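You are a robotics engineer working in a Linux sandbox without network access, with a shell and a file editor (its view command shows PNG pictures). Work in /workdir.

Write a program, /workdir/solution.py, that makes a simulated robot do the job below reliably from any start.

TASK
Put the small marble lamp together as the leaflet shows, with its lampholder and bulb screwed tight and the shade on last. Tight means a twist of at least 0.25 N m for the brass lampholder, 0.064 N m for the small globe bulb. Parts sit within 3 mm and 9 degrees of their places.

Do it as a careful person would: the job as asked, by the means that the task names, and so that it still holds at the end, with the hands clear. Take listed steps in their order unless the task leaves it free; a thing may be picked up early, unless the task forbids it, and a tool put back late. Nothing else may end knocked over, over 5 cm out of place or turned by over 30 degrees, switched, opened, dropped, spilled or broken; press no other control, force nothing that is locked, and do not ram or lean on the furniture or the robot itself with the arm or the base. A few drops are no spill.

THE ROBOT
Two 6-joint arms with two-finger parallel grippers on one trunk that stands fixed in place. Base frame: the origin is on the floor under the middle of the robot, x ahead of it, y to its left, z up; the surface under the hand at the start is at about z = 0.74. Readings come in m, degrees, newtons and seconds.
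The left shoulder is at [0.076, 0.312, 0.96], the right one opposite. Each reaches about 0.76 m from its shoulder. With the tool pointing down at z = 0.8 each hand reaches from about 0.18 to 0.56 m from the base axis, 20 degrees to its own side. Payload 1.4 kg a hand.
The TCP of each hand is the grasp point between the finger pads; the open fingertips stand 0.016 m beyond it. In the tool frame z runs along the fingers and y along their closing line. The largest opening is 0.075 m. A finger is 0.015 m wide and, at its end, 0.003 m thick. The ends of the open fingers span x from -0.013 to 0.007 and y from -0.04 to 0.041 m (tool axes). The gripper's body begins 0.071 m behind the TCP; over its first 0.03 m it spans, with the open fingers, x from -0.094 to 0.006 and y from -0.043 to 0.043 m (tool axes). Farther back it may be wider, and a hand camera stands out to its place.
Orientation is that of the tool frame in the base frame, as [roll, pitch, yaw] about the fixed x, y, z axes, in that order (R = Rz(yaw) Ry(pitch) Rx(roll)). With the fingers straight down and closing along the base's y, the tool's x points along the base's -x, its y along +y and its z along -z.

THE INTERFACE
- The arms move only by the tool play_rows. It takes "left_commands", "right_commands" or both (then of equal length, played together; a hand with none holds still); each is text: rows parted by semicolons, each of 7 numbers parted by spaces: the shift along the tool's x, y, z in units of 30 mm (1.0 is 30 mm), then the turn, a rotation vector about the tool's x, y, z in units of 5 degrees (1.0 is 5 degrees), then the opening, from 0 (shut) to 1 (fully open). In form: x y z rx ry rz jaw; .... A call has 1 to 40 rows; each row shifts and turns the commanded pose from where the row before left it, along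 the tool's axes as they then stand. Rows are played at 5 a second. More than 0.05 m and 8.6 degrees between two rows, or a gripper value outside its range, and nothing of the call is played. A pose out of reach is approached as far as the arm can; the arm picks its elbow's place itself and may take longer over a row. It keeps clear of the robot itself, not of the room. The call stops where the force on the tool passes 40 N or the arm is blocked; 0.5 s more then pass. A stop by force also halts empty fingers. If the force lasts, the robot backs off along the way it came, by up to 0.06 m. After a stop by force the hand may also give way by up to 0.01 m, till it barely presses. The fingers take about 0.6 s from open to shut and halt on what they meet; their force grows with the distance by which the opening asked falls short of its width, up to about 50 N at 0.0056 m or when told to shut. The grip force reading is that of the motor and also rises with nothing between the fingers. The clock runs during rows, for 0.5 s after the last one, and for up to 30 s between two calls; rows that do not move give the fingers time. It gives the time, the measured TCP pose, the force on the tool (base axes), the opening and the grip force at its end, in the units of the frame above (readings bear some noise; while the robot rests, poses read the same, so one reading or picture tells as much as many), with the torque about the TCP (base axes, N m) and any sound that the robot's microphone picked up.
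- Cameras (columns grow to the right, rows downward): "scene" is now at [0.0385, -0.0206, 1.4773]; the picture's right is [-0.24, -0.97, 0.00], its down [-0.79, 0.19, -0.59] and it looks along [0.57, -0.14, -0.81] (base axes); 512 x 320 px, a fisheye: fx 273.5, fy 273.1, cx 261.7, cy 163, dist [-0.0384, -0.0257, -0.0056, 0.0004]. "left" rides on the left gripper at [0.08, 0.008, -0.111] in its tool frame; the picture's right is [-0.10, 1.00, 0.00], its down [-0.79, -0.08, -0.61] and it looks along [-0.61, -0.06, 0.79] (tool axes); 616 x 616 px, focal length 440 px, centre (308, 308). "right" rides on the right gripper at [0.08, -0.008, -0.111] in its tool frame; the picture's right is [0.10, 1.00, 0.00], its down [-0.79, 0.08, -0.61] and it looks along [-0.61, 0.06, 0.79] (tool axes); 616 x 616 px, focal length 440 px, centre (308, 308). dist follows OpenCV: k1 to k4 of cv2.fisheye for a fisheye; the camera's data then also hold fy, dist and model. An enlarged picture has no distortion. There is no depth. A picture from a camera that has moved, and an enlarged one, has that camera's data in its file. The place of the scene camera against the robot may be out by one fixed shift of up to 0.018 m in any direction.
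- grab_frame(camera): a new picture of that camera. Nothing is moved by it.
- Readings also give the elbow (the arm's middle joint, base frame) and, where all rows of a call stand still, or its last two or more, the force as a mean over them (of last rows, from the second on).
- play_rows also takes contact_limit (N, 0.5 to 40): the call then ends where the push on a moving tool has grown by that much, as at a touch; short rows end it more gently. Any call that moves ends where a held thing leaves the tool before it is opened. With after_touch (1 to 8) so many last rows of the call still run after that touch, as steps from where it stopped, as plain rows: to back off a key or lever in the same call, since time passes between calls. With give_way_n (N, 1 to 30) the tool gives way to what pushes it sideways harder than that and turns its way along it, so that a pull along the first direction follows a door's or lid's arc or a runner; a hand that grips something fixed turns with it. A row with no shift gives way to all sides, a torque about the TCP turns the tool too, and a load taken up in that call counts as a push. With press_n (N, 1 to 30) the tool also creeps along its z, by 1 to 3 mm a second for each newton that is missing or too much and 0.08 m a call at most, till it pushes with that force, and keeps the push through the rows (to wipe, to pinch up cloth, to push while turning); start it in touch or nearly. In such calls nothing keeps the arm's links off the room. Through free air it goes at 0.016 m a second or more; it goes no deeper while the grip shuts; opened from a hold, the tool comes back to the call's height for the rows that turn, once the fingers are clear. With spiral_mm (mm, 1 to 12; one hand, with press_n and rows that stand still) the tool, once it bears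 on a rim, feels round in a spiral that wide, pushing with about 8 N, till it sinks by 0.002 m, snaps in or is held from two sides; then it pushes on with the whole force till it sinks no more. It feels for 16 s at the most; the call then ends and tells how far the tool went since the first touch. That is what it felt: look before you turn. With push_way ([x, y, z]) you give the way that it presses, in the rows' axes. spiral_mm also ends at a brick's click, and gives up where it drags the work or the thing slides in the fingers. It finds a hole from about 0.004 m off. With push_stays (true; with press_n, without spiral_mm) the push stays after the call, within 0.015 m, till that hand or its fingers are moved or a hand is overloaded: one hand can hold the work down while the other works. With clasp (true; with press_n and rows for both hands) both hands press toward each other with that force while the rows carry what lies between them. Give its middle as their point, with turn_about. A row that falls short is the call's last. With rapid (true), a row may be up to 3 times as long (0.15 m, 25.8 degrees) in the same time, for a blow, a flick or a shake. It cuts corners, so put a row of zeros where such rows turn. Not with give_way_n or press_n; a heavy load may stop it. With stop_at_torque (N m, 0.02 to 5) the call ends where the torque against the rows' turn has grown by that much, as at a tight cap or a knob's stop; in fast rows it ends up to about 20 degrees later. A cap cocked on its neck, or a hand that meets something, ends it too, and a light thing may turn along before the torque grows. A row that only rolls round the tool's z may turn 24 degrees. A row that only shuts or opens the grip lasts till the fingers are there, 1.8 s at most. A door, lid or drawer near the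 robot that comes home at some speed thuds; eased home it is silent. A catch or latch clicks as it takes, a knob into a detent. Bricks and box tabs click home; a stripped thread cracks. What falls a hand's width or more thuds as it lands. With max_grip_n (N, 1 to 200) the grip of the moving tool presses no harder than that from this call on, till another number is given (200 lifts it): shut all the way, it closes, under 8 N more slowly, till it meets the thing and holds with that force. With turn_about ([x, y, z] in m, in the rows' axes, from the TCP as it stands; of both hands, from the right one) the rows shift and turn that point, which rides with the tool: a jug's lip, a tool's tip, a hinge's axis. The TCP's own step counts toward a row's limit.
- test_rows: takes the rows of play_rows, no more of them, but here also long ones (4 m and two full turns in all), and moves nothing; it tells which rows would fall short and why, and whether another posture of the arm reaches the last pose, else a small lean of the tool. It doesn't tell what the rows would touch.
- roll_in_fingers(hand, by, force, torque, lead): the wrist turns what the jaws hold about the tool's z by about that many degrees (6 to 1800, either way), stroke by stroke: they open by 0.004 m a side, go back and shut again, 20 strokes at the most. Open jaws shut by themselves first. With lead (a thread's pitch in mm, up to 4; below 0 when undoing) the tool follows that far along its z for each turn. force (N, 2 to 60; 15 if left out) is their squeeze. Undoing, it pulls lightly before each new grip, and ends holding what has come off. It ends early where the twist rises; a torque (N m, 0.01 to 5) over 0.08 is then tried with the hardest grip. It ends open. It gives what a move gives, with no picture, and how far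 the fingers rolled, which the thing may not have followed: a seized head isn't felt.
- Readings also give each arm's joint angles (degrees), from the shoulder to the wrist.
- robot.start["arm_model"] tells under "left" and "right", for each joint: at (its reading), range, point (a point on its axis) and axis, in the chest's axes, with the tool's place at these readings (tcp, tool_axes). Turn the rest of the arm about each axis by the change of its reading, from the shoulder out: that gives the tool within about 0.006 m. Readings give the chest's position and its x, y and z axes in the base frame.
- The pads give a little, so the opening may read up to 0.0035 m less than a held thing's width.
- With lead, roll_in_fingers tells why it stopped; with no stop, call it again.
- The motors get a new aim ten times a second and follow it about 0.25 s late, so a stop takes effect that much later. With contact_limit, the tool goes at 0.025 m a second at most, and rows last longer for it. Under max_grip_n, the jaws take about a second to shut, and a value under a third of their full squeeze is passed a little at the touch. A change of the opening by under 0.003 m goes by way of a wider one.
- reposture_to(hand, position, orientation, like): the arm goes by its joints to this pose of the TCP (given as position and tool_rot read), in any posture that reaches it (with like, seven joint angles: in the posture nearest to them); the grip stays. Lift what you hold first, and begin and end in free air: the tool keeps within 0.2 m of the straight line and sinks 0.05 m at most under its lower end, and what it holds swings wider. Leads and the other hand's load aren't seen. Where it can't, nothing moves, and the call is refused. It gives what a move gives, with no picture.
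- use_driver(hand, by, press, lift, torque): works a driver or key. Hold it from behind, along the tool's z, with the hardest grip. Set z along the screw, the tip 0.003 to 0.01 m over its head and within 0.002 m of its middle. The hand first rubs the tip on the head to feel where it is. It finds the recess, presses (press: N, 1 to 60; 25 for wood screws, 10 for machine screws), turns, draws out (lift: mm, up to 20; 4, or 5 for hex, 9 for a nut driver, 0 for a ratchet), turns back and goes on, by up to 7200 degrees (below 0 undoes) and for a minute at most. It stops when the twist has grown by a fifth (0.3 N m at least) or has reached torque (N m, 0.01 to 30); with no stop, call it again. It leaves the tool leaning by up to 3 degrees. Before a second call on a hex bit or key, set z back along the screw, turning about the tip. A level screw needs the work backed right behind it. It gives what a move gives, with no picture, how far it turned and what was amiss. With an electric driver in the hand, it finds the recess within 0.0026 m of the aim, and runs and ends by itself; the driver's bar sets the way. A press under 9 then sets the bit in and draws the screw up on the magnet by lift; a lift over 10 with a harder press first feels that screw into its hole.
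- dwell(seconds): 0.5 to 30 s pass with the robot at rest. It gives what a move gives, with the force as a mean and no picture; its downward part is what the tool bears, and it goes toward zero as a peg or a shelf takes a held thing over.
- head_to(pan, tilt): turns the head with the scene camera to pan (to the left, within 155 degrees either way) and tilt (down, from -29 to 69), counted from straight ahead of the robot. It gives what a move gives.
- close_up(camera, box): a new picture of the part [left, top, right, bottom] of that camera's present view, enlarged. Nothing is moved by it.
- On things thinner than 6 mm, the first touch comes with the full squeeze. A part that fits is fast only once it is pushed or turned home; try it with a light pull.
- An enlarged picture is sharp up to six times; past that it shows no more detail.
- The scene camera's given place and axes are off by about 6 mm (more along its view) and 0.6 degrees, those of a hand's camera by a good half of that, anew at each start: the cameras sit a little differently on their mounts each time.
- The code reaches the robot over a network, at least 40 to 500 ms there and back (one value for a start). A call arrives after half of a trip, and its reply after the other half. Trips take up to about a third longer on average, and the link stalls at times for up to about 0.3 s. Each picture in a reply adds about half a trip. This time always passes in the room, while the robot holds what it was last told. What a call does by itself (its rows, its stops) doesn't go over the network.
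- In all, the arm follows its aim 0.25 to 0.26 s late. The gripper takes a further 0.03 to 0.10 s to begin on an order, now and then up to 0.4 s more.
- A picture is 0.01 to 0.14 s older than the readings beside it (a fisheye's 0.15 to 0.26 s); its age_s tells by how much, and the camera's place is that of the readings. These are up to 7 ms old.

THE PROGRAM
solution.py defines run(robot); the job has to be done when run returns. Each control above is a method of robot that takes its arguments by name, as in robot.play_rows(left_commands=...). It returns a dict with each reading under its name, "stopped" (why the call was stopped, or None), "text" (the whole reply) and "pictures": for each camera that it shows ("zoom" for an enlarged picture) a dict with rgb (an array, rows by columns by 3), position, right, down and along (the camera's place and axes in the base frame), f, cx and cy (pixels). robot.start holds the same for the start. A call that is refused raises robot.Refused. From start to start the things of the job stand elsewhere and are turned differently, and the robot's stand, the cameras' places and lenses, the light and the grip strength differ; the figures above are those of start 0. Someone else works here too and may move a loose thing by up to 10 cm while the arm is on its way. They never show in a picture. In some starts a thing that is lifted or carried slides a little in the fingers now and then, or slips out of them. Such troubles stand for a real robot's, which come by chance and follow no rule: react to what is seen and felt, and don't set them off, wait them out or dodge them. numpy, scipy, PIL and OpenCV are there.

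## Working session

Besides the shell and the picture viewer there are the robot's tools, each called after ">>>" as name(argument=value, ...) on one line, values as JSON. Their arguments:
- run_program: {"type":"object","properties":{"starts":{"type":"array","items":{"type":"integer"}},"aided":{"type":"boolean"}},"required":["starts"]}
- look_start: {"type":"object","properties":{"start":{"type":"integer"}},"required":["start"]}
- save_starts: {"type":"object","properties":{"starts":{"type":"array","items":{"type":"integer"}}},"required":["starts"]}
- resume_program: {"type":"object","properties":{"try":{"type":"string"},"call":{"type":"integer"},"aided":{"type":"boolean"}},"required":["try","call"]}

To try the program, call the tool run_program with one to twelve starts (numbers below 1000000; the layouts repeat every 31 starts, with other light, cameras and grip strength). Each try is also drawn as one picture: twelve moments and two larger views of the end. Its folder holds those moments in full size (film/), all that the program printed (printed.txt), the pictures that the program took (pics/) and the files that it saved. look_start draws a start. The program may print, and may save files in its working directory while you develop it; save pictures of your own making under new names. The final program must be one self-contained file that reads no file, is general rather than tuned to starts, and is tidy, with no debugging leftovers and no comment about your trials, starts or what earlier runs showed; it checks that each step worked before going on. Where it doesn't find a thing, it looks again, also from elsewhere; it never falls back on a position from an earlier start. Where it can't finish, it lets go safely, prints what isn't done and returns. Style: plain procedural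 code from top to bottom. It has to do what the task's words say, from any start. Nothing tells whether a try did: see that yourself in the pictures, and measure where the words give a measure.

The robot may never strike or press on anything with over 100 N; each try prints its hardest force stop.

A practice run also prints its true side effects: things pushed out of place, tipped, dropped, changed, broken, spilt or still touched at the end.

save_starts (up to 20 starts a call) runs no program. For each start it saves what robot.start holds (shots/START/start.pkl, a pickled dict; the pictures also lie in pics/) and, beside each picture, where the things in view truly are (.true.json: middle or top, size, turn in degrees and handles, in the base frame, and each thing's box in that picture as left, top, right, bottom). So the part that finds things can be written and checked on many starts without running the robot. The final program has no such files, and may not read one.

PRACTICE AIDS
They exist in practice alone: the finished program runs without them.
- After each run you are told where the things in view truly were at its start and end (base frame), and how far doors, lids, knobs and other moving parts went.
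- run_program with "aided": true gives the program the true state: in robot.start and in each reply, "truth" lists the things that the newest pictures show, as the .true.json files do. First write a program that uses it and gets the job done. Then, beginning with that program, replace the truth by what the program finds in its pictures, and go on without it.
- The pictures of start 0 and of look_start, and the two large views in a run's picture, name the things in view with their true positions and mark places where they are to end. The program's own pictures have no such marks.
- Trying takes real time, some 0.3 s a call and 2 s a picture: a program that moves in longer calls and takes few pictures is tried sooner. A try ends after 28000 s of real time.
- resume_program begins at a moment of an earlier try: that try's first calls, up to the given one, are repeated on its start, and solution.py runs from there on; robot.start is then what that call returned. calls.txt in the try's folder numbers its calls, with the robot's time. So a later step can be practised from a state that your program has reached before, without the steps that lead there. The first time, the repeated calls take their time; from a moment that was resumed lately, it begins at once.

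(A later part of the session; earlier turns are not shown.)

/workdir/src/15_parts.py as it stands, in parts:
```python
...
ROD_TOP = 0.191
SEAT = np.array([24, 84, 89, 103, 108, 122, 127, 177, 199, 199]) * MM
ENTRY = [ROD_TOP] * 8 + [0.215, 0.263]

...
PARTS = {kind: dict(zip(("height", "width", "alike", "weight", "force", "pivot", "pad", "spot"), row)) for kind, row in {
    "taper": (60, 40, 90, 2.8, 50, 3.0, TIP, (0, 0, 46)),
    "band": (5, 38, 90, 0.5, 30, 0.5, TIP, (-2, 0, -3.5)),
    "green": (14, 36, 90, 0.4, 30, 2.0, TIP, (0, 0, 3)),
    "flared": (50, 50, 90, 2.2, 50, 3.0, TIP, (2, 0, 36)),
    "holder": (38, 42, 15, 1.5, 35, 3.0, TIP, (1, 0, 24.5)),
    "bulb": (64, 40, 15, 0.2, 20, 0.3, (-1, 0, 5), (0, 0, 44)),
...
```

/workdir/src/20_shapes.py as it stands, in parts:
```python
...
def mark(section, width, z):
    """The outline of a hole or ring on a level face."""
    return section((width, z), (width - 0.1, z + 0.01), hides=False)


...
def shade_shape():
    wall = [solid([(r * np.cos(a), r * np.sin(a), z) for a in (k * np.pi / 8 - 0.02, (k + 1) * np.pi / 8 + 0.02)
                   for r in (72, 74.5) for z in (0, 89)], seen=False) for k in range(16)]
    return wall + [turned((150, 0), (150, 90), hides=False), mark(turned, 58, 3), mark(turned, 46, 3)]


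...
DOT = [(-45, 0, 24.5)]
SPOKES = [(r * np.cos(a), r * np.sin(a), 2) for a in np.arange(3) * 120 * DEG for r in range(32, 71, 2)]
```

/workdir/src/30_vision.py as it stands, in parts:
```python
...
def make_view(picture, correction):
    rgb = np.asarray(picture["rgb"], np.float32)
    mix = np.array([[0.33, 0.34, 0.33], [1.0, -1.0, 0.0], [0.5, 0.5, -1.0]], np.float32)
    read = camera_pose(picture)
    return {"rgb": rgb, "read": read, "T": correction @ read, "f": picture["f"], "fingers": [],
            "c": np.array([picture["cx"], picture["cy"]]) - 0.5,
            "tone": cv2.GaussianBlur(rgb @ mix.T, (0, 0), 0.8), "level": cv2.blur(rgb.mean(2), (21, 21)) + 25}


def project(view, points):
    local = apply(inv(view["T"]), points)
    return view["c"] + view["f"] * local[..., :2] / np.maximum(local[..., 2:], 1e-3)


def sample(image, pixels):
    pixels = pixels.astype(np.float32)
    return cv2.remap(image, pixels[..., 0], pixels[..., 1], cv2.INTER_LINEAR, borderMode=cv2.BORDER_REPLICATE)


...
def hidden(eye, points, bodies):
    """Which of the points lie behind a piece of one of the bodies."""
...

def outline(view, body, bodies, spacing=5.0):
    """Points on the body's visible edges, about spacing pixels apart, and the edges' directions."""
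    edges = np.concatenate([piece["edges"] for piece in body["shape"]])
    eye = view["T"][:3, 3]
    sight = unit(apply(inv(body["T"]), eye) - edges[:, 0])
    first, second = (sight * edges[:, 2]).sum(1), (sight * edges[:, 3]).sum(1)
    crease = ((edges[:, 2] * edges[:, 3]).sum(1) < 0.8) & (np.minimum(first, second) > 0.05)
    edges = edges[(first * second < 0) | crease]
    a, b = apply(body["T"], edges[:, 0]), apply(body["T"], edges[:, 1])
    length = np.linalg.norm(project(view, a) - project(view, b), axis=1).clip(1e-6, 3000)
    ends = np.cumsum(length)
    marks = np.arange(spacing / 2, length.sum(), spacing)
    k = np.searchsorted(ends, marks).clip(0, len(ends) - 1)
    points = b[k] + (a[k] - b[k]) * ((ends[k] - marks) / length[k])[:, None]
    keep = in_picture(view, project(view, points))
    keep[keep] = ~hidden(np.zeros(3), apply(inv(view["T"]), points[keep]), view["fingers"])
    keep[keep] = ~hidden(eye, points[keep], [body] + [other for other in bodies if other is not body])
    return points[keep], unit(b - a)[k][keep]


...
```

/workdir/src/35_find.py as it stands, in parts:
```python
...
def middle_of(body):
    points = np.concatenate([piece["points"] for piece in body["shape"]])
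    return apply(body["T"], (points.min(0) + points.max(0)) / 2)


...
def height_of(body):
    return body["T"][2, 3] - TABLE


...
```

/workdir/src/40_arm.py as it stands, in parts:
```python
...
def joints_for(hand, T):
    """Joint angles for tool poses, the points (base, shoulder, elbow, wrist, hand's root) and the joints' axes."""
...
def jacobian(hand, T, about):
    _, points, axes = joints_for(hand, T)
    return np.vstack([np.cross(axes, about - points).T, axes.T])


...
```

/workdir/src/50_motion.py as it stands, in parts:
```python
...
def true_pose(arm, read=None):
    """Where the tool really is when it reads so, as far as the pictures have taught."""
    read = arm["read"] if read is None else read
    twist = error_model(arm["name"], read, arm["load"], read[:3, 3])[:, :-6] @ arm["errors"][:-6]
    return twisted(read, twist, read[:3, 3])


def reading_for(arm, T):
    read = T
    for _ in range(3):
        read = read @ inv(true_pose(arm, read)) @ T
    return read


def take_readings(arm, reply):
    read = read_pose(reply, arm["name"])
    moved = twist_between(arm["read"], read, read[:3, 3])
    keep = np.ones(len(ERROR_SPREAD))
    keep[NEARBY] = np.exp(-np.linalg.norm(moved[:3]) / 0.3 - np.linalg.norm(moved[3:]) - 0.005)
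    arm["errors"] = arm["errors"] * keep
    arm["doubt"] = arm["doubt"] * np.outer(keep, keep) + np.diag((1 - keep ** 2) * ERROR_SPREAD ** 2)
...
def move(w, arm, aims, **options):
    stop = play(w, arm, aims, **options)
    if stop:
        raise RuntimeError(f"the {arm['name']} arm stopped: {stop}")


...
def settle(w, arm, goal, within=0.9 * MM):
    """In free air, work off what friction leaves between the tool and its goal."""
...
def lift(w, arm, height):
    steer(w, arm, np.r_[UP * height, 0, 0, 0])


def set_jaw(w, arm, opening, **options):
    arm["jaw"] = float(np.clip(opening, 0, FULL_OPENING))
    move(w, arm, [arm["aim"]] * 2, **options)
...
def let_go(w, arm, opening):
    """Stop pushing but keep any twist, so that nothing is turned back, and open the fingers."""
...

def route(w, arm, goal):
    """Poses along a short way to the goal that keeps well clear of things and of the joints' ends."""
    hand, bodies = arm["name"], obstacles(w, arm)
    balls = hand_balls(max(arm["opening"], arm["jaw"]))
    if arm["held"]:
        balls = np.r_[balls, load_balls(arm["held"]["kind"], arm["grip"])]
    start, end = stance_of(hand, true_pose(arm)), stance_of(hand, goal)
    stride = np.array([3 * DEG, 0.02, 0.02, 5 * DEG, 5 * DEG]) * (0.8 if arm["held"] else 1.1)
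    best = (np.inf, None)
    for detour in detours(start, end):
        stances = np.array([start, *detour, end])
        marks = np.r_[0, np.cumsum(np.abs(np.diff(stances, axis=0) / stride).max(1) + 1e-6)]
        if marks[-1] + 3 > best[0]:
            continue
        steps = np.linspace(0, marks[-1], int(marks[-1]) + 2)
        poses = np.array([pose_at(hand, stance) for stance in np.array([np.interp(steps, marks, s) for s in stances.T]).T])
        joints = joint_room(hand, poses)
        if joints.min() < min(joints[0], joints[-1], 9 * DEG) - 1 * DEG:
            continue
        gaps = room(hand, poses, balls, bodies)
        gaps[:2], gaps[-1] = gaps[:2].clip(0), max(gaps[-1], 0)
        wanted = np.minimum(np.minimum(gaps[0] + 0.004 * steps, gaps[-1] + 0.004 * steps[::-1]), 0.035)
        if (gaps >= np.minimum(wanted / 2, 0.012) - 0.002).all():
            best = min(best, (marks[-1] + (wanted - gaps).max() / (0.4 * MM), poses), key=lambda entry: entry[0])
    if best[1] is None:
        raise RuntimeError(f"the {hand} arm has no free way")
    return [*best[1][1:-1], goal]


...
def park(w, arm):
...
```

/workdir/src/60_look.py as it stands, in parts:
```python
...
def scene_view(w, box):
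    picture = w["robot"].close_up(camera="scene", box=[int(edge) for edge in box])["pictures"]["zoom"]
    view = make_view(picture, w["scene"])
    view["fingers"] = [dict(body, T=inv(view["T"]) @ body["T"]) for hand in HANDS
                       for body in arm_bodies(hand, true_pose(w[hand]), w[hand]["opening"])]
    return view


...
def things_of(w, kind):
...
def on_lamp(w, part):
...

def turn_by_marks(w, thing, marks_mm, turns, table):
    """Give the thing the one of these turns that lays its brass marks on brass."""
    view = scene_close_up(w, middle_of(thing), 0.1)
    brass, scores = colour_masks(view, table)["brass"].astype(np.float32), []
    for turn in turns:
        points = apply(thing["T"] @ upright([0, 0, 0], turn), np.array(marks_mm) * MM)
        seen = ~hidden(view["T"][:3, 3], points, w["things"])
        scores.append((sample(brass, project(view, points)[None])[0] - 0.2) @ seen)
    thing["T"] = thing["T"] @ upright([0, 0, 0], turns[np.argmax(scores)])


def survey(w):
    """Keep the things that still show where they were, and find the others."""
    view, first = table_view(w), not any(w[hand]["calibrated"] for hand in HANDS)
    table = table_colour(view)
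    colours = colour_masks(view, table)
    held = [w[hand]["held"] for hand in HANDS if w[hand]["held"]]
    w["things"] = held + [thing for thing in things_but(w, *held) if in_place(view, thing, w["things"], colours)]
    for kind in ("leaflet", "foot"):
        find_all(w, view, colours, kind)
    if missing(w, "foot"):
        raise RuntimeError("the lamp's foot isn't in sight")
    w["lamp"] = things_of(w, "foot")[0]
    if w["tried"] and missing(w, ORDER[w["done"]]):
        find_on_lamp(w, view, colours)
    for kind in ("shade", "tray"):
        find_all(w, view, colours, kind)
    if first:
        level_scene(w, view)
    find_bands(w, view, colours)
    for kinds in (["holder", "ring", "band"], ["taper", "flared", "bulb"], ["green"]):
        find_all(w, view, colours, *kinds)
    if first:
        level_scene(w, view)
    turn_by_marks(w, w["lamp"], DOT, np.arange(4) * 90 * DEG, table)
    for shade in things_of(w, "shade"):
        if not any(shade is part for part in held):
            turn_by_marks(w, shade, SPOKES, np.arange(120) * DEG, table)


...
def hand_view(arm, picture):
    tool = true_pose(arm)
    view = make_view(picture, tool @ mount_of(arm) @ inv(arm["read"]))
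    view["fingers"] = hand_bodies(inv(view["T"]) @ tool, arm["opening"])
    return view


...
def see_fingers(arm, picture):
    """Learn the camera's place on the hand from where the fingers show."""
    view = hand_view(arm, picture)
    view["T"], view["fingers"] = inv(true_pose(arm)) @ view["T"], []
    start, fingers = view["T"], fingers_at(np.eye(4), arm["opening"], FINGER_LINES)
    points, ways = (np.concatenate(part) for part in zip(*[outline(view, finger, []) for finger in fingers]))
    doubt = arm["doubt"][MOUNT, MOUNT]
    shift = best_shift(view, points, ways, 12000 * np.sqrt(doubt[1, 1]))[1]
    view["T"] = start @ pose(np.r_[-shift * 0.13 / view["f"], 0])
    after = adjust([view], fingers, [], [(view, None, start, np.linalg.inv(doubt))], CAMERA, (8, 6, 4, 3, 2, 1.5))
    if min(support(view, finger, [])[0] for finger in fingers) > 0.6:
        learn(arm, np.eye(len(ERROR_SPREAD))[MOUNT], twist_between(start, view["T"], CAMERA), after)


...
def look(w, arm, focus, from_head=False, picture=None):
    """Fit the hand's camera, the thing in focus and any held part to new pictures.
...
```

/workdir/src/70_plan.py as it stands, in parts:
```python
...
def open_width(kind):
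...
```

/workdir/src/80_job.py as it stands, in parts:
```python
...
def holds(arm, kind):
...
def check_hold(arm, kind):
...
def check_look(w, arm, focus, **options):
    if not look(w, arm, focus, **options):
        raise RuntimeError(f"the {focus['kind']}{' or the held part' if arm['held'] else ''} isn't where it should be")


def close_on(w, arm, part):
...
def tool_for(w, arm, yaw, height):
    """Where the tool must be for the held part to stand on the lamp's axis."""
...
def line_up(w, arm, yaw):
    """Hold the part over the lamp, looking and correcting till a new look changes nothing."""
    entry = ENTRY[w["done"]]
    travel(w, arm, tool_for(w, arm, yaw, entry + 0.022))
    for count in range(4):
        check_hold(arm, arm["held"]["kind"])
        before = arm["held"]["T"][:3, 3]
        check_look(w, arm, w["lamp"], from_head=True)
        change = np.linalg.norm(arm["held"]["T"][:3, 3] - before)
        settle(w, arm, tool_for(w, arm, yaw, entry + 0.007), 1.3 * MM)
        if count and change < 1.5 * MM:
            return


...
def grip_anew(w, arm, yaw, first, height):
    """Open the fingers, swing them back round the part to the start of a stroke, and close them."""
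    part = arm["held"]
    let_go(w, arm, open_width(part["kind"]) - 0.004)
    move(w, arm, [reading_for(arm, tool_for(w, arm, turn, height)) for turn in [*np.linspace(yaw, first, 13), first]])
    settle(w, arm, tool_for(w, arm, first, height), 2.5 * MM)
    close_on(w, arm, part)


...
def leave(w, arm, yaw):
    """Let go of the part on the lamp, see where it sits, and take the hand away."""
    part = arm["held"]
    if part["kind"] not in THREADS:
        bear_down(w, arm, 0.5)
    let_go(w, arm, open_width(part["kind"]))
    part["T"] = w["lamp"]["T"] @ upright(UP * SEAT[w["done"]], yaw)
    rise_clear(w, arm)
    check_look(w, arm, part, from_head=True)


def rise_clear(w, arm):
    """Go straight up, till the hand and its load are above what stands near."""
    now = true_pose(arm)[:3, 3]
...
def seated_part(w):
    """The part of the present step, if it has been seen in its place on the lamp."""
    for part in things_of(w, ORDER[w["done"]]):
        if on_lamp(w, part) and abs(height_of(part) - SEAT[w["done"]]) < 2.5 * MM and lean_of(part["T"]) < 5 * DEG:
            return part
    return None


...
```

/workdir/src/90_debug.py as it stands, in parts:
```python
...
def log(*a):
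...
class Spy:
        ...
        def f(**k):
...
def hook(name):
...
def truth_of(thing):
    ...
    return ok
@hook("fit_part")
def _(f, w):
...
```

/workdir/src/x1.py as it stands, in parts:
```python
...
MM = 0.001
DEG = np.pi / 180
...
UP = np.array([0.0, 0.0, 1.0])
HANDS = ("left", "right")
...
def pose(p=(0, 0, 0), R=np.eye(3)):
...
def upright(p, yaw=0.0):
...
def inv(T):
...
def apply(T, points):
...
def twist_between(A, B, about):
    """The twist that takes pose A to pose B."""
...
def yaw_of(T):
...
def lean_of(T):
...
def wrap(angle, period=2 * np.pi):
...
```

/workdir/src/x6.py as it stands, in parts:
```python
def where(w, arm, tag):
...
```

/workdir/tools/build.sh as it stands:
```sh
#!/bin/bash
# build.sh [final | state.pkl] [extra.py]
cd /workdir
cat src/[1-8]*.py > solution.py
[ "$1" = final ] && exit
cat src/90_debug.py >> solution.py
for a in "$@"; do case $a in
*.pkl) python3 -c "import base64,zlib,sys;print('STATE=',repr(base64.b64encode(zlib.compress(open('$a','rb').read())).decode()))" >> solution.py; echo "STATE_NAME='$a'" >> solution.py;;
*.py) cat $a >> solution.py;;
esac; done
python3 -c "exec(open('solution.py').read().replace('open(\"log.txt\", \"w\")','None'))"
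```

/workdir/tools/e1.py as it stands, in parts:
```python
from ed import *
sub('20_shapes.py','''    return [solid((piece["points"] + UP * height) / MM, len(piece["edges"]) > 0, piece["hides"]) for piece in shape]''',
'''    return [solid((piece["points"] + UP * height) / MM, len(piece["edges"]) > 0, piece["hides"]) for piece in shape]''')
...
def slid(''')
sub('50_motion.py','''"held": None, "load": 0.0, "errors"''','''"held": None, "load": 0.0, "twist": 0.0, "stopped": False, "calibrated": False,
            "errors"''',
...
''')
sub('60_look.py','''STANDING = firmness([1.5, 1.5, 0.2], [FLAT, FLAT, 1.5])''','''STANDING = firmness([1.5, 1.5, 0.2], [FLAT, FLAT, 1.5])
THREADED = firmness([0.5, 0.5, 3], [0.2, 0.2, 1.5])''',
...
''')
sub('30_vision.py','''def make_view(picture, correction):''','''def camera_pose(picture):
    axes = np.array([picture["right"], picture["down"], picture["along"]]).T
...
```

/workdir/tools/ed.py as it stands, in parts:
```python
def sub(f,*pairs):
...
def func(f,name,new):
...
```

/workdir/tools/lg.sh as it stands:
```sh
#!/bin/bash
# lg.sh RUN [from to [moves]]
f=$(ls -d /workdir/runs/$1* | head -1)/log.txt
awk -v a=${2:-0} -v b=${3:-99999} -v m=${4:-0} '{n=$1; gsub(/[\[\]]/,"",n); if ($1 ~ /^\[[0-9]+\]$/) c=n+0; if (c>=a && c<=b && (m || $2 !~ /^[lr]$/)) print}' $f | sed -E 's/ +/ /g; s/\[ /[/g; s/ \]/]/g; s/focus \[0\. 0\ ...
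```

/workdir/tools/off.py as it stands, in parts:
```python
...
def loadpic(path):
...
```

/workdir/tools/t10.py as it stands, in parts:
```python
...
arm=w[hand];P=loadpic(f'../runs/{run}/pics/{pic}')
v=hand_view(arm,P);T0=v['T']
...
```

View /workdir/v/a.png

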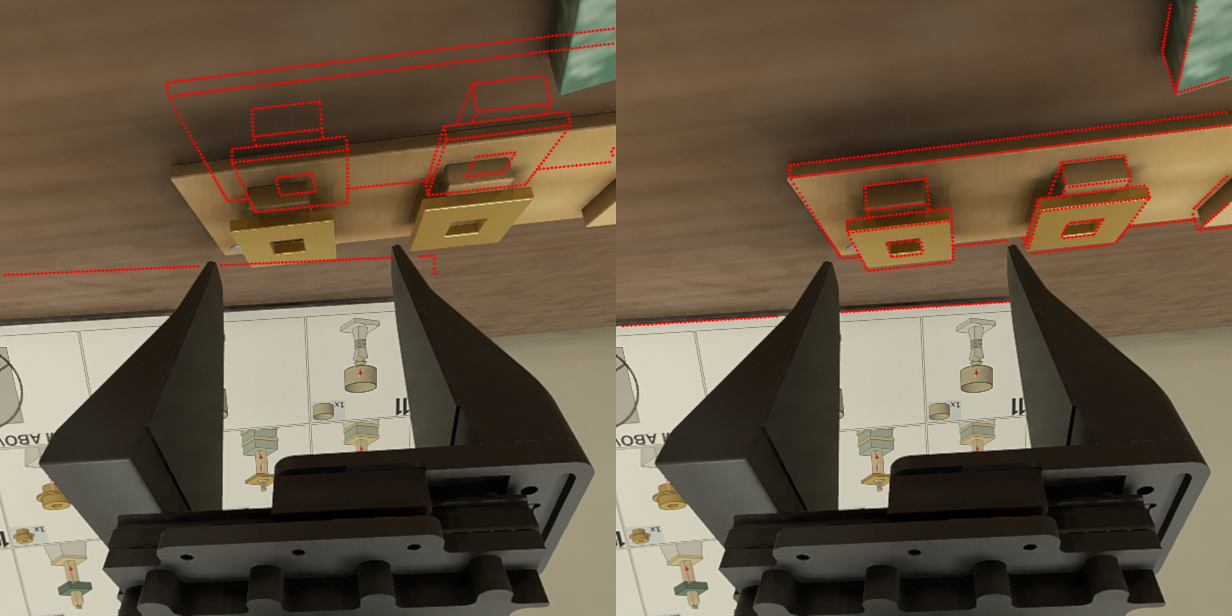

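```bash
cd /workdir/tools; cat >> t10.py <<'E'
p=arm['read'][:3,3]
print('joint dev',np.linalg.solve(jacobian(hand,arm['read'],p),twist_between(T0,v['T'],p))/DEG)
w0,_=pickle.load(open(f'../runs/{run}/state_158_3.pkl','rb'))
a0=w0[hand];a0['jaw']=arm['jaw']
for T in route(w0,a0,true_pose(arm,arm['aim'])): print((T[:3,3]/MM).round(),(joints_for(hand,T)[0]/DEG).round())
E
python3 t10.py | tail -18; for s in 4 9; do ./lg.sh 030_start$s | grep " look " | sed -E 's/.*tool \[([^]]*)\].*/\1/' | awk '{d=sqrt($1*$1+$2*$2+$3*$3); printf "%.1f ", d}'; echo; done
```

```text
[-20.8794  -4.3893   4.2316  -0.612   -3.3414   0.6151]
[-14.1794   1.3861  -5.4672   1.4275   4.033    0.8926] [-17.8445   5.0162 -16.0074   1.4275   4.033    0.8926]
joint dev [-0.243   0.821   0.8977  2.6936  0.8257 -0.8208]
[445. -22. 984.] [-32.  34.  65.  53. -35.  48.]
[ 445.  -18. 1006.] [-32.  35.  57.  61. -32.  47.]
[ 458.   -5. 1005.] [-31.  36.  56.  61. -29.  43.]
[477.  13. 990.] [-29.  35.  59.  57. -25.  37.]
[496.  32. 976.] [-27.  36.  61.  53. -21.  32.]
[514.  52. 961.] [-25.  37.  62.  51. -17.  27.]
[530.  74. 947.] [-23.  39.  62.  49. -13.  22.]
[546.  96. 932.] [-21.  41.  61.  48.  -9.  16.]
[561. 120. 918.] [-19.  44.  59.  48.  -6.  11.]
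[574. 144. 904.] [-16.  48.  56.  49.  -3.   6.]
[586. 170. 889.] [-14.  51.  52.  51.  -0.   1.]
[582. 180. 871.] [-13.  48.  63.  42.   2.  -3.]
[562. 177. 849.] [-15.  41.  82.  26.   4.  -7.]
[542. 175. 828.] [-16.  36.  97.  12.   8. -11.]
[522. 173. 806.] [-18.  34. 109.  -1.  12. -14.]
14.0 2.1 3.1 1.8 16.5 1.2 0.7 2.9 0.6 2.9 5.0 0.4 0.2 1.2 0.8 1.4 0.3 1.0 7.8 0.2 1.7 0.6 0.8 1.5 0.3 1.3 0.5 0.8 1.3 0.5 0.9 0.3 0.6 0.5 0.9 0.6 1.0 0.7 1.6 0.5 0.8 0.3 1.3 2.6 1.0 1.0 0.4 1.3 2.0 0.5 2.7 1.1 1.1 0.4 0.8 1.1 0.9 1.1 0.5 0.2 1.7 1.1 0.5 2.1 0.9 0.4 2.3 0.7 0.4 1.4 1.1 0.2 1.8 0.7 0.6 1.3 
11.9 1.0 1.0 1.9 21.2 2.4 0.7 2.3 3.8 1.2 1.8 0.4 0.2 1.6 1.4 2.6 0.9 1.7 1.3 0.9 1.3 0.2 0.4 0.0 0.3 0.5 0.9 1.4 0.4 0.5 0.7 0.5 0.3 0.7 0.7 1.1 0.2 1.4 0.2 1.0 1.3 0.3 1.0 0.6 1.3 2.2 1.0 1.3 0.8 0.5 0.8 1.5 1.4 0.2 0.6 2.1 0.3 2.9 0.9 0.3 2.1 0.6 0.2 2.9 2.2 0.4 2.1 1.0 0.8 1.7 0.7 0.3 0.7 1.5 1.4 1.9 
```

```bash
cd /workdir/tools; cat > e2.py <<'E'
from ed import *
sub('15_parts.py','177, 199, 199]','177, 199, 193]','[0.215, 0.263]','[0.215, 0.263]','(1, 0, 24.5)','(1, 0, 25.5)')
sub('20_shapes.py','mark(turned, 58, 3), mark(turned, 46, 3)','mark(turned, 58, 9), mark(turned, 47, 9)',
 '(r * np.cos(a), r * np.sin(a), 2) for a in np.arange(3) * 120 * DEG for r in range(32, 71, 2)','(r * np.cos(a), r * np.sin(a), 7.5) for a in np.arange(3) * 120 * DEG for r in range(33, 73)')
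sub('50_motion.py','''        steps = np.linspace(0, marks[-1], int(marks[-1]) + 2)
''','''        steps = eased(marks[-1])
''','gaps[:2], gaps[-1] = gaps[:2].clip(0), max(gaps[-1], 0)','gaps = np.where((steps < 1) | (steps[::-1] < 0.5), gaps.clip(0), gaps)',
'def route(w, arm, goal):','''def eased(length):
    """Marks from 0 to this length, at most 1 apart and closer together at both ends."""
    count = np.arange(int(length) + 6)
    strides = np.minimum(np.minimum(count, count[::-1]) + 1, 6)
    return np.r_[0, np.cumsum(strides)] * length / strides.sum()


def route(w, arm, goal):''')
func('60_look.py','turn_by_marks','''
def turn_by_marks(w, thing, marks_mm, turns):
    """Give the thing the one of these turns at which its brass marks stand out best from what lies beside them."""
    view, scores = scene_close_up(w, middle_of(thing), 0.1), []
    _, green, blue = np.moveaxis(np.log(cv2.GaussianBlur(view["rgb"], (0, 0), 1.5) + 4), 2, 0)
    for turn in turns:
        points = np.array([apply(thing["T"] @ upright([0, 0, 0], turn + beside * DEG), np.array(marks_mm) * MM)
                           for beside in (0, -16, 16)])
        seen = ~hidden(view["T"][:3, 3], points[0], w["things"]) & ~behind_arms(view, points[0])
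        yellow = sample(green - blue, project(view, points))
        scores.append(((yellow[0] - yellow[1:].max(0)).clip(0, 0.6) - 0.1) @ seen - 0.01 * abs(turn))
    thing["T"] = thing["T"] @ upright([0, 0, 0], turns[np.argmax(scores)])


def see_spokes(w, shade, reach):
    turn_by_marks(w, shade, SPOKES, np.arange(-reach, reach, 0.5) * DEG)
    for arm in (w[hand] for hand in HANDS if w[hand]["held"] is shade):
        arm["grip"] = inv(true_pose(arm)) @ shade["T"]
''')
sub('60_look.py','np.arange(4) * 90 * DEG, table)','np.arange(4) * 90 * DEG)','''        if not any(shade is part for part in held):
            turn_by_marks(w, shade, SPOKES, np.arange(120) * DEG, table)''','''        if not any(shade is part for part in held):
            see_spokes(w, shade, 60)''','view["fingers"] = [dict','view["arms"] = [dict','view["fingers"] = hand_bodies','view["arms"] = hand_bodies','view["T"], view["fingers"] =','view["T"], view["arms"] =',
'''                       for body in arm_bodies''','''                    for body in arm_bodies''')
sub('30_vision.py','"fingers": []','"arms": []','''~hidden(np.zeros(3), apply(inv(view["T"]), points[keep]), view["fingers"])''','~behind_arms(view, points[keep])',
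'def outline(','''def behind_arms(view, points):
    return hidden(np.zeros(3), apply(inv(view["T"]), points), view["arms"])


def outline(''')
sub('80_job.py','''    if not look(w, arm, focus, **options):
''','''    if look(w, arm, focus, **options):
        return
    move(w, arm, [arm["aim"]])
    if not look(w, arm, focus, **options):
''','''        change = np.linalg.norm(arm["held"]["T"][:3, 3] - before)
''','''        if arm["held"]["kind"] == "shade":
            see_spokes(w, arm["held"], 20)
        change = twist_between(before, arm["held"]["T"], before[:3, 3])
''','before = arm["held"]["T"][:3, 3]\n','before = arm["held"]["T"]\n','if count and change < 1.5 * MM:','if count and np.linalg.norm(change[:3]) < 1.5 * MM and abs(change[5]) < 2 * DEG:',
'''    settle(w, arm, tool_for(w, arm, first, height), 2.5 * MM)
    close_on(w, arm, part)
''','''    for _ in range(3):
        settle(w, arm, tool_for(w, arm, first, height), 2.5 * MM)
        set_jaw(w, arm, 0, max_grip_n=PARTS[part["kind"]]["force"])
        if holds(arm, part["kind"]):
            break
        let_go(w, arm, open_width(part["kind"]) - 0.004)
        arm["grip"] = arm["grip"] @ pose(-UP * 2.5 * MM)
        lift(w, arm, 2.5 * MM)
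    check_hold(arm, part["kind"])
    arm["held"] = part
''','''    check_look(w, arm, part, from_head=True)
''','''    check_look(w, arm, part, from_head=True)
    if part["kind"] == "shade":
        park(w, arm)
        see_spokes(w, part, 20)
''','''        if on_lamp(w, part) and abs(height_of(part) - SEAT[w["done"]]) < 2.5 * MM and lean_of(part["T"]) < 5 * DEG:
            return part''','''        turn = wrap(yaw_of(inv(w["lamp"]["T"]) @ part["T"]), 120 * DEG) if part["kind"] == "shade" else 0
        if on_lamp(w, part) and abs(height_of(part) - SEAT[w["done"]]) < 2.5 * MM and max(lean_of(part["T"]), abs(turn)) < 5 * DEG:
            return part''')
sub('90_debug.py','''@hook("fit_part")''','''@hook("see_spokes")
def _(f, w, shade, reach):
    y = yaw_of(shade["T"]); f(w, shade, reach); log("spokes", f"{y/DEG:.1f} -> {yaw_of(shade['T'])/DEG:.1f}", truth_of(shade))
@hook("fit_part")''')
E
python3 e2.py; cat > t8.py <<'E'
exec(open('off.py').read())
for st,pic,yaw in (('state_709_9','761',5),('state_736_9','788',11),('state_763_9','815',4),('state_816_9','868',20),('state_29_0','015',59)):
    w,_=pickle.load(open(f'../runs/030_start9/{st}.pkl','rb'))
    v=make_view(loadpic(f'../runs/030_start9/pics/{pic}_zoom'),w['scene'])
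    sh=things_of(w,'shade')[0]; sh['T']=upright(sh['T'][:3,3],0)
    scene_close_up=lambda *a:v
    import time;t=time.time()
    see_spokes(w,sh,60);print(yaw,yaw_of(sh['T'])/DEG,time.time()-t)
for st,pic in (('state_709_9','760'),('state_29_0','013')):
    w,_=pickle.load(open(f'../runs/030_start9/{st}.pkl','rb'))
    v=make_view(loadpic(f'../runs/030_start9/pics/{pic}_zoom'),w['scene']);w['lamp']['T']=w['lamp']['T']@upright([0,0,0],np.pi)
    turn_by_marks(w,w['lamp'],DOT,np.arange(4)*90*DEG);print(yaw_of(w['lamp']['T']))
E
python3 t8.py; cd ..; tools/build.sh; grep -n "fingers\"" src/[1-9]*.py
```

```text
5 5.5 0.36408042907714844
11 11.0 0.36710405349731445
4 4.0 0.33316683769226074
20 21.0 0.34668755531311035
59 57.0 0.3369131088256836
-0.00017546817360442296
-0.00017546817360442296
src/80_job.py:11:        raise RuntimeError(f"the {kind} isn't between the fingers")
src/90_debug.py:74:@hook("see_fingers")
src/90_debug.py:77:    dbg_save("fingers", [dbg_draw(v, b)]); log("fingers", [round(support(v, x, [])[0], 2) for x in b], (arm["errors"][MOUNT] / U6).round(1))
```

>>> run_program(starts=[0,1,2,3,5,6,7,8,10,11,12,14], aided=true)

```text
start 0: the program ran to its end; ended at 134 s after 92 calls; force stops 0; side effects: none; picture: runs/031_start0/film.png
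truly, at the start (base frame, m): tall marble taper middle [0.612, 0.143, 0.77], turned 130.0 degrees; brass band middle [0.54, 0.315, 0.757], turned -90.0 degrees; brass band middle [0.54, 0.245, 0.757], turned -90.0 degrees; brass band middle [0.54, 0.175, 0.757], turned -90.0 degrees; green marble block middle [0.685, 0.233, 0.747], turned 110.0 degrees; green marble block middle [0.332, 0.318, 0.747], turned -158.0 degrees; flared marble block middle [0.301, -0.144, 0.765], turned -124.0 degrees; small linen lampshade middle [0.532, -0.312, 0.785], turned -80.0 degrees; brass lampholder middle [0.552, -0.157, 0.759], turned 78.0 degrees; small globe bulb middle [0.351, -0.49, 0.772], turned 176.0 degrees
truly, at the end (base frame, m): tall marble taper middle [0.62, 0.01, 0.762], turned -125.0 degrees; brass band middle [0.54, 0.315, 0.757], turned -90.0 degrees; brass band middle [0.54, 0.245, 0.757], turned -90.0 degrees; brass band middle [0.54, 0.175, 0.757], turned -90.0 degrees; green marble block middle [0.685, 0.233, 0.747], turned 110.0 degrees; green marble block middle [0.332, 0.318, 0.747], turned -158.0 degrees; flared marble block middle [0.301, -0.144, 0.765], turned -124.0 degrees; small linen lampshade middle [0.532, -0.312, 0.785], turned -80.0 degrees; brass lampholder middle [0.552, -0.157, 0.759], turned 78.0 degrees; small globe bulb middle [0.351, -0.49, 0.772], turned 176.0 degrees
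Step 1: the left arm stopped: stopped in row 15 (left hand): the held thing left the tool; the commanded pose is now the measured one.
Step 1: the taper isn't in sight.
Step 1: the taper isn't in sight.
Step 1: the taper isn't in sight.
Step 1: the taper isn't in sight.
Step 1: the taper isn't in sight.
Not fitted: taper, band, green, band, green, band, flared, holder, bulb, shade.

start 1: the program ran to its end; ended at 457 s after 314 calls; force stops 0; side effects: none; picture: runs/031_start1/film.png
truly, at the start (base frame, m): tall marble taper middle [0.423, 0.469, 0.77], turned 144.0 degrees; brass band middle [0.49, 0.365, 0.757], turned -90.0 degrees; brass band middle [0.49, 0.295, 0.757], turned -90.0 degrees; brass band middle [0.49, 0.225, 0.757], turned -90.0 degrees; green marble block middle [0.252, 0.089, 0.747], turned 93.0 degrees; green marble block middle [0.609, 0.276, 0.747], turned -12.0 degrees; flared marble block middle [0.261, -0.001, 0.765], turned 99.0 degrees; small linen lampshade middle [0.612, -0.254, 0.785], turned 98.0 degrees; brass lampholder middle [0.242, -0.243, 0.759], turned -146.0 degrees; small globe bulb middle [0.315, -0.094, 0.772], turned 22.0 degrees; marble lamp foot middle [0.405, 0.02, 0.835], turned -90.0 degrees
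truly, at the end (base frame, m): tall marble taper middle [0.405, 0.02, 0.794], turned 90.0 degrees; brass band middle [0.405, 0.02, 0.864], turned 180.0 degrees; flared marble block middle [0.261, -0.001, 0.765], turned 99.0 degrees; small linen lampshade middle [0.612, -0.254, 0.785], turned 98.0 degrees; brass lampholder middle [0.242, -0.243, 0.759], turned -146.0 degrees; small globe bulb middle [0.315, -0.094, 0.772], turned 22.0 degrees
Step 7: the flared isn't in sight.
Step 7: the flared isn't in sight.
Step 7: the flared isn't in sight.
Step 7: the flared isn't in sight.
Step 7: the flared isn't in sight.
Step 7: the flared isn't in sight.
Not fitted: flared, holder, bulb, shade.

start 2: the program ran to its end; ended at 1382 s after 855 calls; force stops 0; side effects: none; picture: runs/031_start2/film.png
truly, at the start (base frame, m): tall marble taper middle [0.481, 0.138, 0.77], turned 177.0 degrees; brass band middle [0.44, 0.415, 0.757], turned -90.0 degrees; brass band middle [0.44, 0.345, 0.757], turned -90.0 degrees; brass band middle [0.44, 0.275, 0.757], turned -90.0 degrees; green marble block middle [0.347, 0.279, 0.747], turned -68.0 degrees; green marble block middle [0.586, 0.426, 0.747], turned -107.0 degrees; flared marble block middle [0.281, -0.109, 0.765], turned -50.0 degrees; small linen lampshade middle [0.499, -0.317, 0.785], turned -65.0 degrees; brass lampholder middle [0.402, -0.098, 0.759], turned 101.0 degrees; small globe bulb middle [0.229, -0.225, 0.772], turned 150.0 degrees
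truly, at the end (base frame, m): tall marble taper middle [0.355, 0.07, 0.794], turned -180.0 degrees; flared marble block middle [0.355, 0.07, 0.892], turned 0.0 degrees; small linen lampshade middle [0.354, 0.071, 0.978], turned 46.0 degrees; brass lampholder middle [0.355, 0.07, 0.936], turned 173.0 degrees; small globe bulb middle [0.355, 0.07, 0.971], turned -151.0 degrees
Step 5: the green isn't where it should be.
Step 10: the shade doesn't sit right.
Step 10: the shade doesn't sit right.
Step 10: the shade doesn't sit right.
Step 10: the shade doesn't sit right.
Step 10: the shade doesn't sit right.
Step 10: the shade doesn't sit right.
Not fitted: shade.

start 3: the program ran to its end; ended at 527 s after 353 calls; force stops 0; side effects: lamp band is still touched; picture: runs/031_start3/film.png
truly, at the start (base frame, m): tall marble taper middle [0.47, 0.381, 0.77], turned 87.0 degrees; brass band middle [0.49, 0.265, 0.757], turned -90.0 degrees; brass band middle [0.49, 0.195, 0.757], turned -90.0 degrees; brass band middle [0.49, 0.125, 0.757], turned -90.0 degrees; green marble block middle [0.533, 0.001, 0.747], turned 178.0 degrees; green marble block middle [0.32, 0.282, 0.747], turned -22.0 degrees; flared marble block middle [0.276, -0.105, 0.765], turned 40.0 degrees; small linen lampshade middle [0.465, -0.344, 0.785], turned -112.0 degrees; brass lampholder middle [0.265, -0.368, 0.759], turned 21.0 degrees; small globe bulb middle [0.253, -0.45, 0.772], turned 62.0 degrees; marble lamp foot middle [0.405, -0.08, 0.835], turned -90.0 degrees; leaflet middle [0.699, -0.165, 0.873], turned -90.0 degrees
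truly, at the end (base frame, m): tall marble taper middle [0.405, -0.08, 0.794], turned 0.0 degrees; brass band middle [0.178, 0.557, 0.961], turned -40.0 degrees; brass band middle [0.405, -0.08, 0.826], turned 180.0 degrees; brass band middle [0.405, -0.081, 0.845], turned -180.0 degrees; green marble block middle [0.405, -0.08, 0.855], turned -180.0 degrees; green marble block middle [0.405, -0.081, 0.836], turned 180.0 degrees; flared marble block middle [0.276, -0.105, 0.765], turned 40.0 degrees; small linen lampshade middle [0.465, -0.344, 0.785], turned -112.0 degrees; brass lampholder middle [0.265, -0.368, 0.759], turned 21.0 degrees; small globe bulb middle [0.253, -0.45, 0.772], turned 62.0 degrees; model shelf middle [0.355, 0.905, 0.757], turned 0.0 degrees
Step 6: the foot or the held part isn't where it should be.
Step 6: the foot or the held part isn't where it should be.
Step 6: the foot or the held part isn't where it should be.
Step 6: the foot or the held part isn't where it should be.
Step 6: the foot or the held part isn't where it should be.
Step 6: the foot or the held part isn't where it should be.
Not fitted: band, flared, holder, bulb, shade.

start 5: the program ran to its end; ended at 1131 s after 764 calls; force stops 0; side effects: none; picture: runs/031_start5/film.png
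truly, at the start (base frame, m): tall marble taper middle [0.347, 0.367, 0.77], turned 157.0 degrees; brass band middle [0.49, 0.265, 0.757], turned -90.0 degrees; brass band middle [0.49, 0.195, 0.757], turned -90.0 degrees; brass band middle [0.49, 0.125, 0.757], turned -90.0 degrees; green marble block middle [0.311, 0.239, 0.747], turned -43.0 degrees; green marble block middle [0.387, 0.208, 0.747], turned 82.0 degrees; flared marble block middle [0.331, 0.095, 0.765], turned -38.0 degrees; small linen lampshade middle [0.465, -0.253, 0.785], turned -90.0 degrees; brass lampholder middle [0.257, -0.051, 0.759], turned 175.0 degrees; marble lamp foot middle [0.405, -0.08, 0.835], turned -90.0 degrees
truly, at the end (base frame, m): tall marble taper middle [0.406, -0.08, 0.794], turned -1.0 degrees; brass band middle [0.405, -0.079, 0.826], turned 179.0 degrees; brass band middle [0.406, -0.08, 0.845], turned -179.0 degrees; brass band middle [0.406, -0.079, 0.864], turned 180.0 degrees; green marble block middle [0.406, -0.079, 0.836], turned -1.0 degrees; green marble block middle [0.406, -0.079, 0.855], turned 90.0 degrees; small linen lampshade middle [0.405, -0.08, 0.978], turned -90.0 degrees; brass lampholder middle [0.406, -0.08, 0.936], turned 122.0 degrees; small globe bulb middle [0.406, -0.08, 0.971], turned 152.0 degrees; model shelf middle [0.355, 0.905, 0.757], turned 0.0 degrees
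Step 6: the band doesn't go down.
The lamp is put together.

start 6: the program ran to its end; ended at 1121 s after 821 calls; force stops 0; side effects: none; picture: runs/031_start6/film.png
truly, at the start (base frame, m): tall marble taper middle [0.312, 0.083, 0.77], turned -75.0 degrees; brass band middle [0.49, 0.215, 0.757], turned -90.0 degrees; brass band middle [0.49, 0.145, 0.757], turned -90.0 degrees; brass band middle [0.49, 0.075, 0.757], turned -90.0 degrees; green marble block middle [0.241, -0.13, 0.747], turned -14.0 degrees; green marble block middle [0.346, 0.297, 0.747], turned -91.0 degrees; flared marble block middle [0.285, -0.299, 0.765], turned -1.0 degrees; small linen lampshade middle [0.528, -0.433, 0.785], turned -56.0 degrees; brass lampholder middle [0.474, -0.249, 0.759], turned -109.0 degrees; small globe bulb middle [0.357, -0.376, 0.772], turned -104.0 degrees; marble lamp foot middle [0.405, -0.13, 0.835], turned -90.0 degrees
truly, at the end (base frame, m): tall marble taper middle [0.405, -0.131, 0.794], turned -92.0 degrees; brass band middle [0.405, -0.131, 0.826], turned 180.0 degrees; brass band middle [0.405, -0.13, 0.845], turned 0.0 degrees; green marble block middle [0.405, -0.13, 0.836], turned 0.0 degrees; flared marble block middle [0.405, -0.131, 0.892], turned -1.0 degrees; small linen lampshade middle [0.405, -0.13, 0.978], turned 30.0 degrees; brass lampholder middle [0.405, -0.13, 0.936], turned -53.0 degrees; small globe bulb middle [0.405, -0.13, 0.971], turned -13.0 degrees; model shelf middle [0.355, 0.855, 0.757], turned 0.0 degrees; model end panel middle [0.48, 0.837, 0.782], turned -180.0 degrees
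Step 2: the foot or the held part isn't where it should be.
Step 2: the foot or the held part isn't where it should be.
Step 2: the foot or the held part isn't where it should be.
Step 2: the band doesn't go down.
Step 2: the band isn't where it should be.
The lamp is put together.

start 7: the program ran to its end; ended at 1117 s after 860 calls; force stops 0; side effects: none; picture: runs/031_start7/film.png
truly, at the start (base frame, m): tall marble taper middle [0.346, 0.366, 0.77], turned 23.0 degrees; brass band middle [0.54, 0.365, 0.757], turned -90.0 degrees; brass band middle [0.54, 0.295, 0.757], turned -90.0 degrees; brass band middle [0.54, 0.225, 0.757], turned -90.0 degrees; green marble block middle [0.399, 0.21, 0.747], turned 102.0 degrees; green marble block middle [0.45, 0.346, 0.747], turned 168.0 degrees; flared marble block middle [0.326, 0.17, 0.765], turned -46.0 degrees; small linen lampshade middle [0.476, -0.218, 0.785], turned 93.0 degrees; brass lampholder middle [0.331, -0.05, 0.759], turned -4.0 degrees; small globe bulb middle [0.314, -0.17, 0.772], turned -56.0 degrees; marble lamp foot middle [0.455, 0.02, 0.835], turned -90.0 degrees
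truly, at the end (base frame, m): tall marble taper middle [0.455, 0.021, 0.794], turned 0.0 degrees; brass band middle [0.455, 0.02, 0.826], turned -180.0 degrees; brass band middle [0.456, 0.02, 0.845], turned 180.0 degrees; green marble block middle [0.455, 0.02, 0.836], turned 90.0 degrees; small linen lampshade middle [0.455, 0.019, 0.978], turned 153.0 degrees; brass lampholder middle [0.455, 0.02, 0.936], turned 40.0 degrees; small globe bulb middle [0.455, 0.02, 0.971], turned -40.0 degrees
Step 8: the holder doesn't go down.
Step 8: the holder doesn't go down.
Step 10: the shade doesn't go down.
Step 10: the shade doesn't sit right.
The lamp is put together.

start 8: the program ran to its end; ended at 1103 s after 706 calls; force stops 0; side effects: none; picture: runs/031_start8/film.png
truly, at the start (base frame, m): tall marble taper middle [0.329, 0.054, 0.77], turned -63.0 degrees; brass band middle [0.54, 0.315, 0.757], turned -90.0 degrees; brass band middle [0.54, 0.175, 0.757], turned -90.0 degrees; green marble block middle [0.45, 0.119, 0.747], turned -141.0 degrees; green marble block middle [0.317, 0.16, 0.747], turned 4.0 degrees; flared marble block middle [0.489, -0.159, 0.765], turned 68.0 degrees; small linen lampshade middle [0.474, -0.317, 0.785], turned 40.0 degrees; brass lampholder middle [0.314, -0.201, 0.759], turned 89.0 degrees; marble lamp foot middle [0.455, -0.03, 0.835], turned -90.0 degrees
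truly, at the end (base frame, m): tall marble taper middle [0.455, -0.03, 0.794], turned -91.0 degrees; brass band middle [0.455, -0.031, 0.826], turned 179.0 degrees; brass band middle [0.455, -0.031, 0.845], turned -180.0 degrees; green marble block middle [0.455, -0.03, 0.836], turned 0.0 degrees; flared marble block middle [0.455, -0.03, 0.892], turned 0.0 degrees; small linen lampshade middle [0.455, -0.028, 0.978], turned 150.0 degrees; brass lampholder middle [0.455, -0.03, 0.936], turned 90.0 degrees; small globe bulb middle [0.455, -0.03, 0.971], turned -9.0 degrees
The lamp is put together.

start 10: the program ran to its end; ended at 985 s after 783 calls; force stops 0; side effects: none; picture: runs/031_start10/film.png
truly, at the start (base frame, m): tall marble taper middle [0.264, 0.313, 0.77], turned -133.0 degrees; brass band middle [0.49, 0.315, 0.757], turned -90.0 degrees; brass band middle [0.49, 0.245, 0.757], turned -90.0 degrees; brass band middle [0.49, 0.175, 0.757], turned -90.0 degrees; green marble block middle [0.387, 0.22, 0.747], turned -102.0 degrees; green marble block middle [0.284, 0.229, 0.747], turned 97.0 degrees; flared marble block middle [0.273, 0.017, 0.765], turned 124.0 degrees; small linen lampshade middle [0.567, -0.385, 0.785], turned -165.0 degrees; brass lampholder middle [0.329, -0.188, 0.759], turned 41.0 degrees; small globe bulb middle [0.262, -0.102, 0.772], turned 48.0 degrees; marble lamp foot middle [0.405, -0.03, 0.835], turned -90.0 degrees
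truly, at the end (base frame, m): tall marble taper middle [0.405, -0.031, 0.794], turned 89.0 degrees; brass band middle [0.405, -0.031, 0.826], turned 179.0 degrees; green marble block middle [0.405, -0.03, 0.836], turned 89.0 degrees; small linen lampshade middle [0.404, -0.032, 0.978], turned -90.0 degrees; brass lampholder middle [0.405, -0.03, 0.936], turned 106.0 degrees; small globe bulb middle [0.405, -0.03, 0.971], turned 78.0 degrees
Step 9: the bulb doesn't sit right.
Step 10: the shade doesn't sit right.
The lamp is put together.

start 11: the program ran to its end; ended at 507 s after 444 calls; force stops 0; side effects: lamp holder on the floor; picture: runs/031_start11/film.png
truly, at the start (base frame, m): tall marble taper middle [0.278, -0.011, 0.77], turned -151.0 degrees; brass band middle [0.49, 0.265, 0.757], turned -90.0 degrees; brass band middle [0.49, 0.195, 0.757], turned -90.0 degrees; brass band middle [0.49, 0.125, 0.757], turned -90.0 degrees; green marble block middle [0.517, 0.012, 0.747], turned -166.0 degrees; green marble block middle [0.247, 0.143, 0.747], turned 159.0 degrees; flared marble block middle [0.364, 0.058, 0.765], turned -8.0 degrees; small linen lampshade middle [0.531, -0.497, 0.785], turned 91.0 degrees; brass lampholder middle [0.255, -0.219, 0.759], turned -101.0 degrees; small globe bulb middle [0.496, -0.212, 0.772], turned -25.0 degrees; marble lamp foot middle [0.405, -0.08, 0.835], turned -90.0 degrees
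truly, at the end (base frame, m): tall marble taper middle [0.405, -0.08, 0.794], turned 179.0 degrees; brass band middle [0.405, -0.08, 0.845], turned 179.0 degrees; brass band middle [0.405, -0.08, 0.864], turned 179.0 degrees; green marble block middle [0.405, -0.08, 0.855], turned 179.0 degrees; flared marble block middle [0.405, -0.08, 0.892], turned 90.0 degrees; small linen lampshade middle [0.531, -0.497, 0.785], turned 91.0 degrees; brass lampholder middle [0.17, -0.417, 0.019], turned -48.0 degrees; small globe bulb middle [0.496, -0.212, 0.772], turned -25.0 degrees; model shelf middle [0.355, 0.905, 0.757], turned 0.0 degrees
Step 1: the hand can't get down to the taper.
Step 8: the right arm stopped: stopped in row 11 (right hand): the held thing left the tool; the commanded pose is now the measured one.
Step 8: the holder isn't in sight.
Step 8: the holder isn't in sight.
Step 8: the holder isn't in sight.
Step 8: the holder isn't in sight.
Step 8: the holder isn't in sight.
Not fitted: holder, bulb, shade.

start 12: the program ran to its end; ended at 1037 s after 713 calls; force stops 0; side effects: none; picture: runs/031_start12/film.png
truly, at the start (base frame, m): tall marble taper middle [0.256, 0.083, 0.77], turned -83.0 degrees; brass band middle [0.49, 0.265, 0.757], turned -90.0 degrees; brass band middle [0.49, 0.195, 0.757], turned -90.0 degrees; brass band middle [0.49, 0.125, 0.757], turned -90.0 degrees; green marble block middle [0.35, 0.353, 0.747], turned -151.0 degrees; green marble block middle [0.275, -0.015, 0.747], turned -143.0 degrees; flared marble block middle [0.592, -0.049, 0.765], turned -91.0 degrees; small linen lampshade middle [0.503, -0.418, 0.785], turned 44.0 degrees; brass lampholder middle [0.559, -0.152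, 0.759], turned -43.0 degrees; small globe bulb middle [0.356, -0.336, 0.772], turned 99.0 degrees; marble lamp foot middle [0.405, -0.08, 0.835], turned -90.0 degrees
truly, at the end (base frame, m): tall marble taper middle [0.405, -0.08, 0.794], turned -90.0 degrees; brass band middle [0.405, -0.08, 0.826], turned 180.0 degrees; brass band middle [0.405, -0.08, 0.864], turned -179.0 degrees; green marble block middle [0.405, -0.08, 0.836], turned 179.0 degrees; green marble block middle [0.405, -0.08, 0.855], turned -89.0 degrees; small linen lampshade middle [0.403, -0.08, 0.978], turned 150.0 degrees; brass lampholder middle [0.405, -0.08, 0.936], turned 3.0 degrees; small globe bulb middle [0.405, -0.08, 0.971], turned -171.0 degrees
The lamp is put together.

start 14: the program ran to its end; ended at 486 s after 402 calls; force stops 0; side effects: none; picture: runs/031_start14/film.png
truly, at the start (base frame, m): tall marble taper middle [0.357, 0.012, 0.77], turned 121.0 degrees; brass band middle [0.44, 0.215, 0.757], turned -90.0 degrees; brass band middle [0.44, 0.145, 0.757], turned -90.0 degrees; brass band middle [0.44, 0.075, 0.757], turned -90.0 degrees; green marble block middle [0.39, 0.316, 0.747], turned -39.0 degrees; green marble block middle [0.274, 0.116, 0.747], turned 88.0 degrees; flared marble block middle [0.47, -0.084, 0.765], turned 58.0 degrees; small linen lampshade middle [0.29, -0.342, 0.785], turned -107.0 degrees; brass lampholder middle [0.21, -0.183, 0.759], turned 132.0 degrees; small globe bulb middle [0.471, -0.468, 0.772], turned 138.0 degrees; marble lamp foot middle [0.355, -0.13, 0.835], turned -90.0 degrees; leaflet middle [0.656, 0.006, 0.873], turned -81.0 degrees
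truly, at the end (base frame, m): tall marble taper middle [0.355, -0.13, 0.794], turned 0.0 degrees; brass band middle [0.355, -0.13, 0.864], turned -179.0 degrees; green marble block middle [0.355, -0.13, 0.855], turned 90.0 degrees; flared marble block middle [0.355, -0.129, 0.892], turned 90.0 degrees; small linen lampshade middle [0.29, -0.342, 0.785], turned -107.0 degrees; brass lampholder middle [0.197, -0.195, 0.759], turned 138.0 degrees; small globe bulb middle [0.471, -0.468, 0.772], turned 138.0 degrees; model shelf middle [0.305, 0.855, 0.757], turned 0.0 degrees; model end panel middle [0.43, 0.838, 0.782], turned -180.0 degrees
Step 5: the green isn't where it should be.
Step 8: the right arm stopped: stopped in row 1 (right hand): the held thing left the tool; the commanded pose is now the measured one.
Step 8: the holder isn't in sight.
Step 8: the holder isn't in sight.
Step 8: the holder isn't in sight.
Step 8: the holder isn't in sight.
Step 8: the holder isn't in sight.
Not fitted: holder, bulb, shade.
```

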